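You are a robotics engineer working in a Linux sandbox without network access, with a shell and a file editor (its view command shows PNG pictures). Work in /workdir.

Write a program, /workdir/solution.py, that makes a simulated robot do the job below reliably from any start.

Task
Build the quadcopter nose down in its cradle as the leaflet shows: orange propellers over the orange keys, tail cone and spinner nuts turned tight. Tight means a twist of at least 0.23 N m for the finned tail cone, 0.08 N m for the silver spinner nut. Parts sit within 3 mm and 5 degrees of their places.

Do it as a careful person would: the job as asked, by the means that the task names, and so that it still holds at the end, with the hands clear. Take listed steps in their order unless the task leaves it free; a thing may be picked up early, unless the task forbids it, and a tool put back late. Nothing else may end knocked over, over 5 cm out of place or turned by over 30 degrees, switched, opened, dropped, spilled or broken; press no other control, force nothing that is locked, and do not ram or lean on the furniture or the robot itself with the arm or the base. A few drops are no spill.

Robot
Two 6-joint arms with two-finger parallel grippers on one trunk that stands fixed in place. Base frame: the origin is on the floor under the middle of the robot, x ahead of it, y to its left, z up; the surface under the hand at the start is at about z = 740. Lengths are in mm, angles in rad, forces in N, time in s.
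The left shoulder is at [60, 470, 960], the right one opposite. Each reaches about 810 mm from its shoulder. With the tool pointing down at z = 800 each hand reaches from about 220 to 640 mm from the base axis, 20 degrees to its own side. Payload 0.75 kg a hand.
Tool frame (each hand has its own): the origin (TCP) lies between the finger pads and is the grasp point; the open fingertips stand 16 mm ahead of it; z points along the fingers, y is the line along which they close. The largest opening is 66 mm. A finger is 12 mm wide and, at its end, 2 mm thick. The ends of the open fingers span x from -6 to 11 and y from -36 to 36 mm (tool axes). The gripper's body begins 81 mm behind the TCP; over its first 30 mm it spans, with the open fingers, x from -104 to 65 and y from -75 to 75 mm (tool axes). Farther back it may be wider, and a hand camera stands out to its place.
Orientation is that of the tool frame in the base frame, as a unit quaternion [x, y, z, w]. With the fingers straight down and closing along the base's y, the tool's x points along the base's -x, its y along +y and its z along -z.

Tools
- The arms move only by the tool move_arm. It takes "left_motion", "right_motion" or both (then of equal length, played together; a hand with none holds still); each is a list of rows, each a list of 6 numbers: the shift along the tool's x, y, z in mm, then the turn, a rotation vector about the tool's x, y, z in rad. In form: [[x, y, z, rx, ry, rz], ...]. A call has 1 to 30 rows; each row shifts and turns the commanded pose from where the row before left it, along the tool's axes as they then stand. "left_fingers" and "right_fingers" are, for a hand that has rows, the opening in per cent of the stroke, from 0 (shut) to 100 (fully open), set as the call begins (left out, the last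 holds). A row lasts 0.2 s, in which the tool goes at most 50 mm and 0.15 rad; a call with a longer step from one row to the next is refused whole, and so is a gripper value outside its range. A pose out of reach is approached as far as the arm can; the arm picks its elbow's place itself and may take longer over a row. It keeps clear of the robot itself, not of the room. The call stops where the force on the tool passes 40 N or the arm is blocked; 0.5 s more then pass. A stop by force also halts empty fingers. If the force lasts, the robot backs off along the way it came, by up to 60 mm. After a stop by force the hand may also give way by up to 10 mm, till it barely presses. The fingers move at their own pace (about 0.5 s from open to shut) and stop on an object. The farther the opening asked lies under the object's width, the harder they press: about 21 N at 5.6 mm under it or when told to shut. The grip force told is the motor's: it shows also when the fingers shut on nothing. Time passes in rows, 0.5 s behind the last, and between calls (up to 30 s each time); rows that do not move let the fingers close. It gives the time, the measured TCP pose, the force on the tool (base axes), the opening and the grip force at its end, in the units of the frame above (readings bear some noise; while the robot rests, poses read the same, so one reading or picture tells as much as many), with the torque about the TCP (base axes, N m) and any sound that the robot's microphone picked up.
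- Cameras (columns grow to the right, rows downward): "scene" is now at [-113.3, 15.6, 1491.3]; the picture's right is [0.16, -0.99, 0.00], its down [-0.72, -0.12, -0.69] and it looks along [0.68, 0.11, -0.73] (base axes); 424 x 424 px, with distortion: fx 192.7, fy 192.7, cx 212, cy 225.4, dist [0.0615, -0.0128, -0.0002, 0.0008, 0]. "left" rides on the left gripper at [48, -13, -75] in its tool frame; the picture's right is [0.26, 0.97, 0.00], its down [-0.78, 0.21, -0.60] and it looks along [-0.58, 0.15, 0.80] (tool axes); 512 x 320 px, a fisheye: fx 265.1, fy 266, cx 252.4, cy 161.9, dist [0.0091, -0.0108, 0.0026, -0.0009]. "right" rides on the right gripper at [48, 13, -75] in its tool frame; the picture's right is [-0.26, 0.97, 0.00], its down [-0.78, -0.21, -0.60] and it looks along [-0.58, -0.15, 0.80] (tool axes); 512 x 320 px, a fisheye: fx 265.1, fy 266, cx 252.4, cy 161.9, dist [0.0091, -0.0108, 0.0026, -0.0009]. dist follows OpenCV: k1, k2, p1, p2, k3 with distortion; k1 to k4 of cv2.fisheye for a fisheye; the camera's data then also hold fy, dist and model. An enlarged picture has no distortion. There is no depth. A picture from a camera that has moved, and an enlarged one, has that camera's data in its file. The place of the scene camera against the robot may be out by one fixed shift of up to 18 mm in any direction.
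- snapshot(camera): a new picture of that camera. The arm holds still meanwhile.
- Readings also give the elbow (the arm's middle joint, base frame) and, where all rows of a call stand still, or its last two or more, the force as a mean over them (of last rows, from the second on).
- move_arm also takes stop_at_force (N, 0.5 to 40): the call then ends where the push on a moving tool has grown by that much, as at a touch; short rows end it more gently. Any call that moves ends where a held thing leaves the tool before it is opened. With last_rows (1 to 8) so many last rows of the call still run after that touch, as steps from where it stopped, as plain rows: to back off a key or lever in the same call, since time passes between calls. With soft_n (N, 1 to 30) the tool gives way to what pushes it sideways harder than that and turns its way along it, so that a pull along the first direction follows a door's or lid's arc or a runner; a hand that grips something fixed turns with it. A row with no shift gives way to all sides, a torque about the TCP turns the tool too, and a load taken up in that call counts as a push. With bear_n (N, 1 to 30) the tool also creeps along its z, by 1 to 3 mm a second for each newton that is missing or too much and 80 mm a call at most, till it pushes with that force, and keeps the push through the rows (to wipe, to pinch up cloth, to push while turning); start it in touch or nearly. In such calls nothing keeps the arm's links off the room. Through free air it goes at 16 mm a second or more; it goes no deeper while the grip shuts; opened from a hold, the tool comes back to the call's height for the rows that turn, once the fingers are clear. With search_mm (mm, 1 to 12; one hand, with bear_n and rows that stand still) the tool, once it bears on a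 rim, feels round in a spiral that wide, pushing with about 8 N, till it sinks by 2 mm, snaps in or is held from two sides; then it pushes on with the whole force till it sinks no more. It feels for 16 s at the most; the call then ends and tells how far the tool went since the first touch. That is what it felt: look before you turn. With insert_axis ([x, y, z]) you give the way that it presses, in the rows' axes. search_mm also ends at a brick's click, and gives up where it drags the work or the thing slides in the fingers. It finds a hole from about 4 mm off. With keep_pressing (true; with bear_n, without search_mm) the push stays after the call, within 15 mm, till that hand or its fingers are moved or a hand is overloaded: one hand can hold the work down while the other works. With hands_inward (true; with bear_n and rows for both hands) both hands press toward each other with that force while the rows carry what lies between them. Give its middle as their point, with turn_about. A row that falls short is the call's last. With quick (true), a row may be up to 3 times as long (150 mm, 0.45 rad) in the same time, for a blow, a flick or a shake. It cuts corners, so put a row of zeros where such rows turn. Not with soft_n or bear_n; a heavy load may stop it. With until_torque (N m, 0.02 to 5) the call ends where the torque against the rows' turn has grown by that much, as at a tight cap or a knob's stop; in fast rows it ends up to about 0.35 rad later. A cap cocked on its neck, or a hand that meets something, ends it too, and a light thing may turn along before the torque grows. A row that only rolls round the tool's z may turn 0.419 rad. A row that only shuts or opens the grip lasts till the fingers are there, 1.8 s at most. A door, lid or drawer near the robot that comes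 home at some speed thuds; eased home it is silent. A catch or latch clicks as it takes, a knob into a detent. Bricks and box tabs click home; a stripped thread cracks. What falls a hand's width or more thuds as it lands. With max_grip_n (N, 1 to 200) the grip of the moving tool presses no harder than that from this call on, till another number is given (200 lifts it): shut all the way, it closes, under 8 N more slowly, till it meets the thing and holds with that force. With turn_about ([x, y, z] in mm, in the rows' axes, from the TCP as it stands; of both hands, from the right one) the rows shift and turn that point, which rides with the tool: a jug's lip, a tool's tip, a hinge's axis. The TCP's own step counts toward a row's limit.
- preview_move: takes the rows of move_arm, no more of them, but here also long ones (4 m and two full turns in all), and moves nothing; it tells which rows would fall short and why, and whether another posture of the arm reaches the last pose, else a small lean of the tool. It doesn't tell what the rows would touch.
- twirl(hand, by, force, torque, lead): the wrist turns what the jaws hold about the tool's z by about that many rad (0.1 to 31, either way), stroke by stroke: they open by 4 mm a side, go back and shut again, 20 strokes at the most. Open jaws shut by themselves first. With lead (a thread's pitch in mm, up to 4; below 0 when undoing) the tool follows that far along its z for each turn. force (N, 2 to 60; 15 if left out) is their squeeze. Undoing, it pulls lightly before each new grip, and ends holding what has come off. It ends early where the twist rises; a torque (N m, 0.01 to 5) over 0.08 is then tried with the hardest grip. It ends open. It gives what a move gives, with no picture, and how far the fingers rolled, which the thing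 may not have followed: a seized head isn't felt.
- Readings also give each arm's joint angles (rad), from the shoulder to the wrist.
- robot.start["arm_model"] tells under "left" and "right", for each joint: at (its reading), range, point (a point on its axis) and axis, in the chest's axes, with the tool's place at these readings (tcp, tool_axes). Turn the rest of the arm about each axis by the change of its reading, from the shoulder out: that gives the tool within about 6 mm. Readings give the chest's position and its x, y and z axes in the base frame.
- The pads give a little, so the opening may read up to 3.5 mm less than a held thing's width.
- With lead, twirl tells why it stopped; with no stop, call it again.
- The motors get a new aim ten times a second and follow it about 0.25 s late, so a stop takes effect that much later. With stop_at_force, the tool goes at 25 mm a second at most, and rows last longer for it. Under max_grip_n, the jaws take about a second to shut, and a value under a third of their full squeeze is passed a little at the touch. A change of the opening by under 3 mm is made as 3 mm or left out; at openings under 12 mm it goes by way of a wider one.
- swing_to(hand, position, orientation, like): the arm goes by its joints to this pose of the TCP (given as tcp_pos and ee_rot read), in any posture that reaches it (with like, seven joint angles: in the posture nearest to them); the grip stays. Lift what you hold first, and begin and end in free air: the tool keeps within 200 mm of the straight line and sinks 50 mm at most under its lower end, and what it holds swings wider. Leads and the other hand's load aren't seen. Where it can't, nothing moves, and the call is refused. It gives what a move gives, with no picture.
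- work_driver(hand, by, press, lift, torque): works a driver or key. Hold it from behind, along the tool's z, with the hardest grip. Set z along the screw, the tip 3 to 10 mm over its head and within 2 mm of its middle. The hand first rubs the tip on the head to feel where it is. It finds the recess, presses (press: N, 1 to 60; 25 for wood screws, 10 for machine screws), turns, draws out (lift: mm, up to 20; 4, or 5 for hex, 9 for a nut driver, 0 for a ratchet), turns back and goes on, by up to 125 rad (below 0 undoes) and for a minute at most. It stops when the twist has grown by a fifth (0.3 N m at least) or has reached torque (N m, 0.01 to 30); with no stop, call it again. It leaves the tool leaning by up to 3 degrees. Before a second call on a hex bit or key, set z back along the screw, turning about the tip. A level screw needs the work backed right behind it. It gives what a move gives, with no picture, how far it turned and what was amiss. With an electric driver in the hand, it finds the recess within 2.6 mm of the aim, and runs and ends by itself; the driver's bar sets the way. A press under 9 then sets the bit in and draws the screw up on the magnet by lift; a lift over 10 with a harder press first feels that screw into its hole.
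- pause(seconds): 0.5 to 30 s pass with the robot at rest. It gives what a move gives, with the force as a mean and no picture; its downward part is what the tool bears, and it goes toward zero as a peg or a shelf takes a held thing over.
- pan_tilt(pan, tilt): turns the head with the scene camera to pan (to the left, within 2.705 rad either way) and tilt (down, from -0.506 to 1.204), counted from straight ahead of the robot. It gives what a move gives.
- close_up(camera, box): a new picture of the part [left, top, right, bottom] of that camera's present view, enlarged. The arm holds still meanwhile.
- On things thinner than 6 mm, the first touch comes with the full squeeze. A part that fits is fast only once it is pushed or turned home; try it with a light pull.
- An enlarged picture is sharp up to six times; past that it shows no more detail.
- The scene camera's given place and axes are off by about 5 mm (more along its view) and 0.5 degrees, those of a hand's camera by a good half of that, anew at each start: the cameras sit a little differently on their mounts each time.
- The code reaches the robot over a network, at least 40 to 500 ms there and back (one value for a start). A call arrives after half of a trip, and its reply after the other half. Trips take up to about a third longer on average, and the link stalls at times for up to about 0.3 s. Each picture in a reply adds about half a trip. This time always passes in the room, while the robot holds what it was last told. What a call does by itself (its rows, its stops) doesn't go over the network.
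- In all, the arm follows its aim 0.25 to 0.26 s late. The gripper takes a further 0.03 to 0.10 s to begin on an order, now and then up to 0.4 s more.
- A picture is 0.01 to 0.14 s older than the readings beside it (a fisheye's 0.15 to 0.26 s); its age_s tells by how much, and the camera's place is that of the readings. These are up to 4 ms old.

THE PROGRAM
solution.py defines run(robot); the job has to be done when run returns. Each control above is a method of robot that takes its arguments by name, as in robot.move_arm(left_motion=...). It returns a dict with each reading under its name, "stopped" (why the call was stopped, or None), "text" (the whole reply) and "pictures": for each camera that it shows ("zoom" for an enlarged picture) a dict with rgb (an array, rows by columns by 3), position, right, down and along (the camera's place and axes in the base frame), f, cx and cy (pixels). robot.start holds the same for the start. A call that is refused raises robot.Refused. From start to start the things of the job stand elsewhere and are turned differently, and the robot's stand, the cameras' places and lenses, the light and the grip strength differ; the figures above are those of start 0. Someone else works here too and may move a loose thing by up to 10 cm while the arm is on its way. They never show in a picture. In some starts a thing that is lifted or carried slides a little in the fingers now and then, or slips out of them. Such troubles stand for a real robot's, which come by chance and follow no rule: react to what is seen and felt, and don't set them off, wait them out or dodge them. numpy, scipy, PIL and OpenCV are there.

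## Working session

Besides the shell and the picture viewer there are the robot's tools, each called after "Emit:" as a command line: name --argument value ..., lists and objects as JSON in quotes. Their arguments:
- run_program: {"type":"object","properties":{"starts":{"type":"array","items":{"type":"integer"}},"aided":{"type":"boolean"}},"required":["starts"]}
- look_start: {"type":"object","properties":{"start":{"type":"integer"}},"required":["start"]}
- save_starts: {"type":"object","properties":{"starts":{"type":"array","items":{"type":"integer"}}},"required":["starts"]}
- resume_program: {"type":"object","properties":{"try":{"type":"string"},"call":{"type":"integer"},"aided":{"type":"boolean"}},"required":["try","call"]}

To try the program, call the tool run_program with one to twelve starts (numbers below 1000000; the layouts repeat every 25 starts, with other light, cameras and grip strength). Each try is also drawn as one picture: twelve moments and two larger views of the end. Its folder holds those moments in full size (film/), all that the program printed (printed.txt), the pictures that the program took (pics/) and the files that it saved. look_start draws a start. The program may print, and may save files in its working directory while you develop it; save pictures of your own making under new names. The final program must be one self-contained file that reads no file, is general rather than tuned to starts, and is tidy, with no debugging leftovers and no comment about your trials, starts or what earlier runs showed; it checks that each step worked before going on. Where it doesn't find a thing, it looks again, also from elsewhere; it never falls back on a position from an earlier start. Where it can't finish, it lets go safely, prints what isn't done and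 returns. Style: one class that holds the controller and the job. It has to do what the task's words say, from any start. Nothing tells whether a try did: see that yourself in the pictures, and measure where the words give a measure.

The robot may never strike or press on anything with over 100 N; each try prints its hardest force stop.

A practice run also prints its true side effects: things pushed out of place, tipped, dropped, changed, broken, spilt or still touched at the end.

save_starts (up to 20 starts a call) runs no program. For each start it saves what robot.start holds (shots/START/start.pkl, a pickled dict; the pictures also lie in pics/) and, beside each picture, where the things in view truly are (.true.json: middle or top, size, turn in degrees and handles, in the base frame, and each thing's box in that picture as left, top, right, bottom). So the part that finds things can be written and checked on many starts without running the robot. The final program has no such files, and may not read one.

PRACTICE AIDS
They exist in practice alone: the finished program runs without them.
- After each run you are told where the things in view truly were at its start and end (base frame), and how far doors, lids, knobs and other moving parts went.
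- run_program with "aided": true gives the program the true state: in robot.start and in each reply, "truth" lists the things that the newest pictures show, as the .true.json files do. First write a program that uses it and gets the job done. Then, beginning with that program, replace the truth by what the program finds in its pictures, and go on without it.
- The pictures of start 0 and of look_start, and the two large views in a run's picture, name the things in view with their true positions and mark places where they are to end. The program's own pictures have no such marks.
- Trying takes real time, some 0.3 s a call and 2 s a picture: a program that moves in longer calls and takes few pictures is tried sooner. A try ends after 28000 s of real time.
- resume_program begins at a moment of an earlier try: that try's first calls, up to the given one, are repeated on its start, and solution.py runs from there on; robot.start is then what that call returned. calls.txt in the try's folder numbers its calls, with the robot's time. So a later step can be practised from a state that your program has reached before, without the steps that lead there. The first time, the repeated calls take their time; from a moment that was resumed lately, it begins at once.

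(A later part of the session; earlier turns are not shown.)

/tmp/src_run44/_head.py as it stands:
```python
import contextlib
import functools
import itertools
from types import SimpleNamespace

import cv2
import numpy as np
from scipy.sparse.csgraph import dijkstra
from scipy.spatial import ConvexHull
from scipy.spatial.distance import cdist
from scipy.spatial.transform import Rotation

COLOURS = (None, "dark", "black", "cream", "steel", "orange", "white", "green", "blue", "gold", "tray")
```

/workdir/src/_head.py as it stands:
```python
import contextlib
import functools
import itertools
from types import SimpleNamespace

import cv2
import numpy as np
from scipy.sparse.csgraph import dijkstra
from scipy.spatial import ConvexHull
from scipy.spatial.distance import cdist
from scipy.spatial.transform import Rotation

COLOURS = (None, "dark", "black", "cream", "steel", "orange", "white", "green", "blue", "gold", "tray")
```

```bash
cd /workdir; ls; wc -l src/*.py dev/*.py; cat solution.py; df -h . | tail -1
```

```text
dev
fits
pics
runs
shots
solution.py
src
start0
v
    13 src/_head.py
   170 src/a_geometry.py
   190 src/b_shapes.py
   180 src/c_parts.py
   120 src/c_zkinds.py
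   324 src/d_vision.py
   145 src/e_estimate.py
   165 src/f_see.py
   244 src/f_zfind.py
   203 src/g_move.py
   118 src/h_plan.py
   211 src/i_handle.py
   175 src/j_build.py
   135 src/k_screw.py
   188 src/l_job.py
    67 dev/bot.py
  2593 dev/built.py
    15 dev/cal1.py
    39 dev/cal2.py
    23 dev/cal3.py
     7 dev/core.py
     3 dev/ed.py
     7 dev/fits.py
   121 dev/harness.py
    44 dev/kin.py
    24 dev/models.py
    15 dev/mont.py
    72 dev/shapefit.py
    11 dev/show.py
    13 dev/strokes.py
     6 dev/sv.py
     9 dev/t1.py
    22 dev/t10.py
    19 dev/t11.py
     7 dev/t12.py
    28 dev/t13.py
    28 dev/t14.py
     7 dev/t15.py
    15 dev/t16.py
     6 dev/t17.py
    22 dev/t18.py
     8 dev/t19.py
    14 dev/t2.py
    26 dev/t20.py
    27 dev/t21.py
    17 dev/t22.py
    24 dev/t23.py
    19 dev/t24.py
    27 dev/t25.py
    22 dev/t26.py
    10 dev/t27.py
     4 dev/t3.py
    15 dev/t4.py
    31 dev/t5.py
    46 dev/t6.py
    15 dev/t7.py
     6 dev/t8.py
    14 dev/t9.py
  6129 total
import sys; sys.path.insert(0,'/workdir/dev')
from harness import *
@guarded
def run(robot,box):
    b=Dev(robot); box.append(b); b.in_row=3; b.build()
/dev/vda        252G  4.2G   77G   6% /
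```

```bash
cd /workdir; cat src/k_screw.py; cat dev/core.py
```

```text
    # ---- turning

    def swing(self, arm, T, grasp, start, end, wait=0, **options):
        """Swings a grasp round the axis of T from one heading to another, after `wait` rows for the fingers."""
        headings = start + (end - start) * np.r_[np.zeros(wait), eased(abs(end - start) / 0.12)]
        path = inverse(arm.hand, T @ pose(rz(headings)) @ grasp @ inv(arm.pose))
        if (np.isinf(self.strain(arm, path, GIVE + 0.03)).any()
                or np.abs(np.diff(path, axis=0, prepend=[self.joints(arm)])).max() > 1):
            raise Setback(f"the {arm.hand} arm does not reach")
        self.follow(arm, path, **options)

    def first_turn(self, arm, seat):
        """Starts the held part on its thread."""
        self.park(self.other(arm))
        T, headings = self.seat_pose(seat), np.arange(0, -0.75, -0.1)
        grasp = inv(T) @ self.where(arm)
        costs = self.hold_costs(arm, T @ pose(rz(headings)) @ grasp, round(arm.grip_width), 0, self.obstacles(but=[arm.held]), True)
        end = headings[np.isfinite(np.maximum.accumulate(costs[1:])).sum()]
        self.swing(arm, T @ shift(0, 0, end * KINDS[seat.kind].pitch / (2 * np.pi) - 0.7), grasp, 0, end, free=False)

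    def twist_cone(self, seat):
        """Grips the cone between its fins and turns it on. Tells whether it stayed behind the hand, as a tight one does."""
        thing, grasps, lead = seat.part, grasps_of("cone"), KINDS["cone"].pitch / (2 * np.pi)
        wanted, angles = max(self.standing(thing, seat).height / lead, 0) + 0.35, np.arange(16) * 0.13
        angles = angles[angles < wanted + 0.13]
        costs = np.maximum.accumulate(self.options(thing, self.where(thing) @ pose(rz(-angles)), self.obstacles(but=[thing]), 0,
                                                   self.setbacks > 1), axis=1) + np.where(grasps.costs < LOOSE, grasps.costs, np.inf)
        worth = (5 * angles - 20 * (angles < 0.2))[:, None, None] - costs - self.rng.uniform(0, 0.3 * self.setbacks, costs.shape)
        if np.isinf(worth.max()):
            raise Setback("no hand can turn the cone")
        side, last, turn, number = np.unravel_index(worth.argmax(), worth.shape)
        arm, angle, behind = self.arms[side], 0, 0
        self.park(self.other(arm))
        self.grip(arm, thing, turn, number)
        self.shaken(thing)
        self.look(arm.camera, thing, self.base(seat))
        T, before = self.seat_pose(seat), self.where(thing)
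        grasp = inv(T) @ self.where(arm)
        while angle < angles[last] and behind < 0.06:
            by = min(max(wanted - 0.7 - angle, 0.05), angles[last] - angle + 0.01)
            self.swing(arm, T @ shift(0, 0, -lead * min(angle + by, wanted - 0.35)), grasp, -angle, -angle - by, free=False)
            angle += by
            thing.pose = thing.pose @ pose(rz(-by), (0, 0, -lead * by))
            self.loosen(thing, spread(0.3, (0.3, 0.3, 2 + 10 * by)))
            self.shaken(self.base(seat))
            if not self.look(arm.camera, thing, slack=spread(1, (1, 1, 10))):
                break
            behind = wrap(angle + gap(before, self.where(thing))[5])
            self.say(f'   twist {57.3 * angle:.1f} behind {57.3 * behind:.1f}', self.last[arm.hand + '_wrist_torque'], arm.opening)  # DEV
        self.set_fingers(arm, STROKE)
        self.back_off(arm)
        return behind >= 0.06

    def screw_cone(self, seat):
        stand = self.gauge(seat, 0.3)
        for _ in range(10):
            if stand.height > KINDS["cone"].drop + 1.5:
                self.press(seat)
            elif self.twist_cone(seat) and self.gauge(seat, 0.3).height < 1:
                return
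            stand = self.gauge(seat, 0.3)
        raise Setback("the cone does not get tight")

    def best_arc(self, seat):
        """The hand, the grasp and the range of headings that turn a nut best in one stroke, and a heading in that range
        at which the hand can come and go."""
        T, best, pace = self.seat_pose(seat, 1), SimpleNamespace(worth=0), np.radians(2.5)
        obstacles = self.obstacles(but=[seat.part, *(each.part for each in self.seats if each.on is seat.on)])
        runs = (np.arange(144)[:, None] + np.arange(64)) % 144
        for (grasp, share), arm in itertools.product(NUT_GRASPS, self.arms):
            q, backed = inverse(arm.hand, T @ pose(rz(pace * np.arange(144))) @ grasp @ pose(p=[[0 * Z], [-28 * Z]]))
            ease = (np.isfinite(self.strain(arm, q)) * (np.abs(q - np.roll(q, 1, 0)).max(1) < 0.2) * share
                    * np.interp(q[:, 2] - arm.errors[2], (LOWEST[2], 0.65), (0.3, 1)) * self.rng.uniform(0.8 ** self.setbacks, 1))
            if (np.minimum.accumulate(ease[runs], 1) * np.arange(64)).max() <= best.worth:
                continue
            ease[ease > 0] *= np.interp(self.clearance(arm, q[ease > 0], obstacles, 8, NUT_OPENING),
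                                        (0.3, 0.5, 2.5, 8), (0, 0.12, 0.35, 1))
            i, gates = (ease > 0) & np.isfinite(self.strain(arm, backed)), np.full(144, -np.inf)
            spare = self.clearance(arm, backed[i], obstacles, 14, NUT_OPENING)
            gates[i] = np.where(spare > 1, spare - 3 * self.strain(arm, backed[i]), -np.inf)
            worth = np.minimum.accumulate(ease[runs], 1) * np.arange(64) * np.isfinite(np.maximum.accumulate(gates[runs], 1))
            first, length = np.unravel_index(worth.argmax(), worth.shape)
            if worth.max() > best.worth:
                best = SimpleNamespace(worth=worth.max(), arm=arm, grasp=grasp, end=pace * first, start=pace * (first + length),
                                       gate=pace * (first + gates[runs[first, :length + 1]].argmax()))
        if not best.worth:
            raise Setback("no hand can turn the nut")
        return best

    def twist_nut(self, seat, height, goal):
        """Strokes that would take the nut from one height above its seat to another; near the seat they are short."""
        arc, nut, wing, lead = self.best_arc(seat), seat.part, self.base(seat), KINDS["nut"].pitch / (2 * np.pi)
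        arm, grasp, heading = arc.arm, arc.grasp, arc.gate
        self.say('arc', arm.hand, grasp[:3, 2], np.degrees([arc.start, arc.end, arc.gate]), height, goal)  # DEV

        def axis(by=0.0):
            return self.seat_pose(seat, max(height, 0) + by)

        self.park(self.other(arm))
        self.reach(arm, axis() @ pose(rz(heading)) @ grasp @ shift(0, 0, -28), NUT_OPENING)
        self.look(arm.camera, wing, nut)
        self.slide(arm, axis() @ pose(rz(heading)) @ grasp)
        for count in itertools.count():
            length = min(arc.start - arc.end, max((height - 0.9) / lead, 0.5))
            start = np.clip(arc.gate + length / 2, arc.end + length, arc.start)
            self.swing(arm, axis(), grasp, heading, start if height > goal else arc.gate, 2, opening=NUT_OPENING)
            if height <= goal:
                return self.back_off(arm, 28)
            if count % 3 == 0:
                self.reset(nut, wing, seat.pose @ shift(0, 0, max(height, 0)), spread((0.2, 0.2, 0.7), (1, 1, 0.1)))
                self.shaken(wing)
                if self.look(arm.camera, wing, nut) is False:
                    raise Setback("the motor is not seen under the nut")
            self.settle(arm, axis() @ pose(rz(start)) @ grasp, (PAD_X, 0, 13), 1.6, 3)
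            heading = start - length
            self.swing(arm, axis(-1), grasp, start, heading, 3, opening=0, free=False)
            self.say(f'   stroke {height:.2f}', gap(axis(-1) @ pose(rz(heading)) @ grasp, self.where(arm))[:3], arm.opening, self.last[arm.hand + '_wrist_torque'], self.spied('nut', self.middle(nut)))  # DEV
            if not 11.5 < arm.opening < 18:
                raise Setback("the fingers missed the nut")
            height -= lead * (length - 0.03)

    def screw_nut(self, seat):
        """Runs the nut down, and then turns on till it is seen to have stayed on its seat while the fingers slid round it."""
        height = self.gauge(seat, 0.3).height
        for _ in range(6):
            goal = 1.0 if height > 1.6 else min(height, 0) - 0.8
            self.twist_nut(seat, height, goal)
            height = self.gauge(seat, 0.25).height
            if goal < 0 and goal + 0.45 < height < 0.6:
                return
        raise Setback("the nut does not get tight")

    def spied(self, *details):   # DEV
        pass   # DEV
import glob as _g, os as _o
def _build():
    return ''.join(open(f).read()+('' if f.split('/')[-1][0] in 'efghijkl' else '\n\n') for f in ['/workdir/src/_head.py']+sorted(_g.glob('/workdir/src/[a-z]_*.py')))
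_s=_build()
if not _o.path.exists('/workdir/dev/built.py') or open('/workdir/dev/built.py').read()!=_s:
    open(f'/workdir/dev/built.{_o.getpid()}','w').write(_s); _o.replace(f'/workdir/dev/built.{_o.getpid()}','/workdir/dev/built.py')
exec(compile(_s,'/workdir/dev/built.py','exec'),globals())
```

```bash
cd /workdir; cat src/j_build.py src/l_job.py
```

```text
    # ---- putting parts in place

    def base(self, seat):
        """The thing that bears the seat, or None while that is still to be fitted."""
        return seat.on.part if seat.on else self.cradle

    def seat_pose(self, seat, height=0.0):
        base = self.base(seat)
        return (self.where(base) if base else self.seat_pose(seat.on)) @ seat.pose @ shift(0, 0, height)

    def standing(self, thing, seat):
        """How far the part's leading point is beside and above its place in the seat, and by how much the part leans."""
        D, lead = inv(self.seat_pose(seat)) @ self.where(thing), KINDS[thing.kind].lead
        offset = apply(D, lead) - lead
        return SimpleNamespace(aside=offset[:2], off=np.hypot(*offset[:2]), height=offset[2], lean=np.arccos(min(D[2, 2], 1)))

    def tell(self, tag, thing, seat, arm=None):  # DEV
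        D, s = inv(self.seat_pose(seat)) @ self.where(thing), self.standing(thing, seat)  # DEV
        self.say(tag, thing.kind, np.r_[s.aside, s.height], 'rot', 57.3 * rlog(D[:3, :3] @ rz(-np.round(np.arctan2(D[1, 0], D[0, 0]) / (np.pi / 2)) * np.pi / 2)), *([self.last[arm.hand + '_ft_force'], arm.opening] if arm else []))  # DEV

    def tool_for(self, arm, seat, height):
        return self.seat_pose(seat, height) @ inv(arm.held.pose)

    def best_spin(self, arm, seat):
        """What it costs to fit the part as the hand holds it, and which way round; a thread needs room for a first turn."""
        part = KINDS[seat.kind]
        spins = pose(rz(np.arange(part.spins) * 2 * np.pi / part.spins))
        costs = self.hold_costs(arm, self.seat_pose(seat, part.drop) @ spins @ inv(arm.held.pose), round(arm.grip_width),
                                part.stroke - part.drop + part.hover, self.obstacles(but=[arm.held]), True)
        best = (costs + sum(np.minimum(np.roll(costs, k), 6) / (k + 2) for k in range(1, 4 * bool(part.pitch)))).argmin()
        return costs[best], spins[best]

    def glance(self, thing, base, slack=None):
        """Looks at both from where the cameras are. Tells whether any of them found the first."""
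        return any([self.look(camera, thing, base, slack=slack) for camera in (*(arm.camera for arm in self.arms), self.scene)])

    def shaken(self, thing):
        """A part of the craft, and those that bear it, may have moved within their play."""
        while thing is not None:
            self.loosen(thing, KINDS[thing.kind].play)
            thing = thing.parent

    def line_up(self, arm, seat):
        """Brings the held part above its seat, and the other hand's camera to watch."""
        thing, part, base = arm.held, KINDS[seat.kind], self.base(seat)
        self.reach(arm, self.tool_for(arm, seat, part.stroke + part.hover))
        seen = self.check_hold(arm)
        self.shaken(base)
        self.glance(base, thing)
        arm.way = [body for height in (part.stroke, part.drop) for back in (0, 45)
                   for body in self.bodies(arm, inverse(arm.hand, self.tool_for(arm, seat, height) @ shift(0, 0, -back)))]
        if not (self.inspect(thing, [self.other(arm)], base, 0.3, part.lead, self.slip(arm)) or seen):
            raise Setback(f"the {thing.kind} is not seen in the hand")
        if not thing.upright:
            raise Setback("the label of the pack is not seen on top")
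        self.tell('lined', thing, seat, arm)  # DEV

    def land(self, arm, seat, aside):
        """Comes down to just above the seat's mouth, anew till the part stops in line with it, but for `aside`."""
        thing, part = arm.held, KINDS[seat.kind]
        for attempt in range(4):
            self.slide(arm, self.tool_for(arm, seat, part.stroke + 12), 5)
            if attempt == 0:
                self.glance(thing, self.base(seat))
            self.slide(arm, self.seat_pose(seat) @ shift(*aside, part.stroke + 5) @ inv(thing.pose), 2.5)
            self.tell('   land', thing, seat, arm)  # DEV
            if np.linalg.norm(self.standing(thing, seat).aside - aside) < 0.6 + 0.1 * attempt:
                break

    def sink(self, arm, seat, height):
        """Lowers the held part towards a height above its seat, and looks where both are then, for they give way."""
        lead = KINDS[seat.kind].lead
        self.lower(arm, apply(arm.held.pose, lead), apply(self.seat_pose(seat, height), lead)[2])
        self.check_grip(arm)
        self.shaken(self.base(seat))
        seen = self.glance(arm.held, self.base(seat), self.slip(arm))
        self.tell('sunk', arm.held, seat, arm)  # DEV
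        return seen

    def enter(self, arm, seat):
        """Pecks at the seat's mouth till the part is seen to be in it."""
        thing, part = arm.held, KINDS[seat.kind]
        way_in = min(part.stroke - part.drop, 5)
        for attempt in range(10):
            self.land(arm, seat, self.rng.normal(size=2) * min(0.2 * attempt, 0.7))
            seen = self.sink(arm, seat, part.stroke - min(way_in + 2.5, 6))
            stand = self.standing(thing, seat)
            if seen and stand.height < part.stroke - way_in / 2 and stand.off < 2.5:
                return
            self.nudge(arm, 18 * Z, 4)
            self.shaken(self.base(seat))
            self.glance(thing, self.base(seat), self.slip(arm))
        raise Setback(f"the {thing.kind} does not go in")

    def push_in(self, arm, seat):
        """Takes a part that has entered as deep as the hand can go; where it jams, it is eased and lined up anew."""
        thing, part = arm.held, KINDS[seat.kind]
        heights = np.linspace(part.drop if part.pitch else 0, part.drop, 9)
        costs = self.hold_costs(arm, np.array([self.tool_for(arm, seat, height) for height in heights]),
                                round(arm.grip_width), 0, self.obstacles(but=[thing]), True)
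        goal = heights[(np.minimum(costs, 20 - heights / 4) + heights / 8).argmin()]
        for _ in range(4):
            if self.standing(thing, seat).height > goal + 0.7:
                self.sink(arm, seat, goal - 1)
            height = self.standing(thing, seat).height
            if height < max(goal + 3, part.drop + 1):
                return
            self.slide(arm, self.tool_for(arm, seat, min(height + 2, part.stroke - 2)), 2.5, free=False)
        raise Setback(f"the {thing.kind} jams")

    def take_seat(self, thing, seat):
        """From now on the part counts as one of the craft; it may have slid down as far as it goes."""
        part, stand = KINDS[seat.kind], self.standing(thing, seat)
        fall = np.clip(stand.height - part.drop * bool(part.pitch), 0, part.stroke)
        heading = gap(self.seat_pose(seat), self.where(thing))[5] * (part.spins > 4)
        self.reset(thing, self.base(seat), seat.pose @ pose(rz(heading), (0, 0, stand.height - fall)),
                   spread((0.3, 0.3, 0.7), (1, 1, 1 + 9 * (part.spins > 4))))
        seat.part, seat.slack, thing.fitted = thing, spread((0.5, 0.5, 2 + fall / 2), 2), True

    def fit(self, thing, seat):
        arm = self.fetch(thing, seat)
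        self.line_up(arm, seat)
        self.enter(arm, seat)
        self.push_in(arm, seat)
        if KINDS[seat.kind].pitch:
            self.first_turn(arm, seat)
        self.let_go(arm)
        self.take_seat(thing, seat)
        self.back_off(arm)
        arm.way = []

    def gauge(self, seat, within=0.5):
        """Measures how the part stands in its seat. One that is not in it counts as loose again."""
        thing, part, base = seat.part, KINDS[seat.kind], self.base(seat)
        self.shaken(thing)
        self.loosen(thing, spread((0.2, 0.2, 1.5), 1))
        for slack in (seat.slack, spread(7, 15)):
            if found := self.inspect(thing, self.arms, base, within, part.top, slack, dip=0.8 if thing.kind == "pack" else 0.35):
                break
        stand = self.standing(thing, seat)
        self.tell(f'gauge {found}', thing, seat)  # DEV
        if found is None:
            raise Setback(f"the {thing.kind} cannot be seen in its seat")
        if not found or stand.off > 3 or stand.height > part.stroke:
            seat.part, seat.done, thing.fitted = None, False, False
            self.attach(thing, None) if found else self.forget(thing)
            raise Setback(f"the {thing.kind} is not in its seat")
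        return stand

    def press(self, seat):
        """Pushes the part home with the shut fingertips."""
        thing, top = seat.part, np.array(KINDS[seat.kind].top)
        tools, above = self.seat_pose(seat) @ pokes(top), self.standing(thing, seat).height
        obstacles = self.obstacles(but=[thing], ghosts=[(thing.shape, self.seat_pose(seat, -2))])
        costs = np.array([self.hold_costs(arm, tools, -SPARE, above + 20, obstacles, True) for arm in self.arms])
        if np.isinf(costs.min()):
            raise Setback(f"no hand can push the {thing.kind} home")
        side, i = np.unravel_index((costs + self.rng.uniform(0, 0.5, costs.shape)).argmin(), costs.shape)
        arm, spot = self.arms[side], apply(self.seat_pose(seat), top)
        self.set_fingers(arm, 0)
        self.reach(arm, shift(0, 0, above + 20) @ tools[i])
        self.slide(arm, shift(0, 0, above + 5) @ tools[i], 4)
        self.lower(arm, apply(inv(tools[i]), spot), spot[2] - 3, 9)
        self.slide(arm, shift(0, 0, above + 20) @ tools[i])
        self.take_seat(thing, seat)

    def secure(self, seat):
        """Sees to it that the part is home."""
        for pushes in range(4):
            stand = self.gauge(seat)
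            if stand.height < 1.2 + 0.3 * pushes and stand.lean < 0.07:
                return
            self.press(seat)
        raise Setback(f"the {seat.kind} does not go home")

    # ---- the job

    def add_seat(self, kind, on, T):
        self.seats.append(SimpleNamespace(number=len(self.seats), kind=kind, on=on, pose=T, part=None, done=False))
        return self.seats[-1]

    def lay_out(self):
        """The seats of all parts, each on the one that bears it. The fuselage's keys lie along its x."""
        body = self.add_seat("fuselage", None, shift(0, 0, 184.3))
        for k in range(4):
            wing = self.add_seat("wing", body, pose(rz(k * np.pi / 2)) @ shift(105.1, 0, 0))
            self.add_seat("white propeller" if k % 2 else "orange propeller", wing, shift(0, 0, 18.1))
            self.add_seat("nut", wing, shift(0, 0, 24.9))
        for kind, z in (("pack", -70), ("controller", -8), ("cone", 0)):
            self.add_seat(kind, body, shift(0, 0, z))

    def next_seat(self):
        """In the leaflet's order; within a step the farthest first, while nothing stands before it."""
        def rank(seat):
            spot = self.seat_pose(seat)[:3, 3]
            return STEPS[seat.kind], seat.part is None, -np.linalg.norm(spot - shoulder(self.nearest_arm(spot).hand))

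        return min((seat for seat in self.seats if not seat.done), key=rank, default=None)

    def ghost(self, seat):
        return shape_of(*KINDS[seat.kind].model), self.seat_pose(seat)

    def prospects(self, thing, *seats):
        """The obstacles among which the part will lie when its step has come and those seats are taken, too."""
        step_number = STEPS[thing.kind]
        return self.obstacles(but=[thing, *(each for each in self.lying() if STEPS[each.kind] < step_number)],
                              ghosts=[self.ghost(seat) for seat in self.seats
                                      if seat.part is None and (STEPS[seat.kind] < step_number or seat in seats)])

    def choose(self, seat):
        """The part for the seat: the one in hand, else the one that the growing craft would bar most."""
        parts = [thing for thing in self.named(seat.kind) if not thing.fitted]
        if not parts:
            raise Setback(f"no {seat.kind} is found")
        for thing in filter(self.holder, parts):
            return thing
        costs = np.array([self.pick_costs(thing, lax=True).min() for thing in parts])
        if np.isinf(costs.min()):
            return self.uncover(parts, seat)
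        if seat.kind == "wing":
            wings = [each for each in self.seats if each.kind == "wing"]
            later = np.array([self.pick_costs(thing, self.prospects(thing, *wings)).min() for thing in parts])
            costs -= 2 * (later - costs.clip(0, 20)).clip(0, 5)
        return parts[(costs + self.rng.uniform(0, 0.1 + 1.5 * self.setbacks, len(parts))).argmin()]

    def uncover(self, parts, seat):
        """Moves away a neighbour that keeps the hands from one of the parts, and gives that part."""
        for thing, neighbour in sorted(itertools.product(parts, self.lying()),
                                       key=lambda pair: np.linalg.norm(self.middle(pair[0]) - self.middle(pair[1])))[:10]:
            if (neighbour is not thing and np.isfinite(self.pick_costs(neighbour, lax=True).min())
                    and np.isfinite(self.pick_costs(thing, self.obstacles(but=[thing, neighbour]), True).min())):
                self.move_aside(neighbour, self.prospects(neighbour, seat))
                return thing
        return self.rng.choice(parts)

    def clear_site(self, seat, chosen):
        """Moves away the parts that lie in the seat's way, or that no hand would get at under the craft."""
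        shape, T = self.ghost(seat)
        for thing in self.lying():
            if thing is not chosen and thing.moves < 3:
                obstacles = self.prospects(thing, seat)
                later = self.pick_costs(thing, obstacles).min()
                in_way = room(shape, T[None], gather([(thing.shape, self.where(thing))]), 8)[0] < 8
                if in_way or later > 4 and later > self.pick_costs(thing, lax=True).min() + 2.5:
                    thing.moves += 1
                    self.move_aside(thing, obstacles)

    def install(self, seat):
        for arm in self.arms:
            if arm.held and (arm.held.kind != seat.kind or seat.part):
                self.move_aside(arm.held, self.prospects(arm.held, seat))
        if seat.part is None:
            thing = self.choose(seat)
            if STEPS[seat.kind] <= STEPS["wing"] and not self.holder(thing):
                self.clear_site(seat, thing)
            self.fit(thing, seat)
        {"cone": self.screw_cone, "nut": self.screw_nut}.get(seat.kind, self.secure)(seat)
        seat.done = True

    def forget(self, thing):
        """Gives a part up for lost; it will be sought, first where it was."""
        self.hint = self.middle(thing)
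        self.attach(thing, None)
        self.things.remove(thing)

    def note_loss(self, arm):
        """The hand has lost its part. If that was over its seat, it may be in it."""
        thing, seat = arm.held, self.next_seat()
        arm.held = None
        if seat and seat.kind == thing.kind and seat.part is None:
            stand = self.standing(thing, seat)
            if stand.off < 8 and stand.height < KINDS[seat.kind].stroke + KINDS[seat.kind].hover + 10:
                return self.take_seat(thing, seat)
        self.forget(thing)

    def withdraw(self, arm):
        """Takes the hand out of whatever it was doing."""
        arm.way = []
        if arm.held and arm.opening < arm.grip_width - 3:
            self.note_loss(arm)
        if arm.held is None and arm.squeeze > 5:
            self.set_fingers(arm, min(arm.opening + SPARE, STROKE))
        for _ in range(3 if arm.held else 1):
            if self.clearance(arm, self.joints(arm)[None], self.obstacles(arm), 8, arm.opening, self.load(arm)) < 8:
                with contextlib.suppress(Setback):
                    self.lift(arm) if arm.held else self.back_off(arm, 30)

    def recover(self):
        """After a setback: clears the hands, and makes sure anew of where everything is."""
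        arms = sorted(self.arms, key=lambda arm: arm.held is not None)
        for arm in arms:
            self.withdraw(arm)
        for arm in arms:
            self.park(arm)
        for arm in arms:
            if arm.held and self.check_hold(arm) is False and not self.look(arm.camera, arm.held, slack=9 * self.slip(arm)):
                if not self.look(self.scene, arm.held, slack=9 * self.slip(arm)) and arm.grip_width < 6:
                    self.note_loss(arm)
        for thing in self.lying():
            if self.look(self.scene, thing, slack=spread(3, 6)) is False:
                thing.sure = False
        if any(map(self.missing, PARTS)):
            self.scan_table()
        self.take_stock()

    def look_over(self):
        """Sees that the parts on the outside are still in their seats; the others are to be done again."""
        for arm in self.arms:
            self.park(arm)
        for seat in self.seats:
            if seat.kind not in ("pack", "controller"):
                self.shaken(seat.part)
                if self.look(self.scene, seat.part) is False:
                    seat.done = self.gauge(seat).height < 2.5

    def attempt(self, task):
        """Does a task, anew after setbacks."""
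        for self.setbacks in range(10):
            try:
                if self.setbacks and self.seats:
                    self.recover()
                return task()
            except (Setback, self.robot.Refused, ValueError) as error:
                print(f"Setback: {error}.")
                self.troubled(error)  # DEV
        raise Setback("too many setbacks in a row")

    def troubled(self, error):   # DEV
        pass   # DEV

    def advance(self):
        if seat := self.next_seat():
            self.say('SEAT', seat.number, seat.kind, self.seat_pose(seat)[:3, 3])  # DEV
            self.install(seat)
        if self.next_seat() is None:
            self.look_over()

    def leave(self):
        """Puts down what the hands hold, and takes them clear."""
        for _, arm in itertools.product(range(3), self.arms):
            with contextlib.suppress(Setback, self.robot.Refused, ValueError):
                self.withdraw(arm)
                if arm.held:
                    self.move_aside(arm.held, self.obstacles(but=[arm.held]))
                self.park(arm)

    def build(self):
        try:
            self.attempt(self.get_ready)
            self.lay_out()
            for _ in range(3 * len(self.seats)):
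                if self.next_seat():
                    self.attempt(self.advance)
        except Setback as error:
            print(f"Giving up: {error}.")
        self.leave()
        undone = [seat.kind for seat in self.seats if not seat.done] if self.seats else ["the whole craft"]
        print(f"Not done: {', '.join(undone)}." if undone else "The quadcopter is built.")


def run(robot):
    Builder(robot).build()
```

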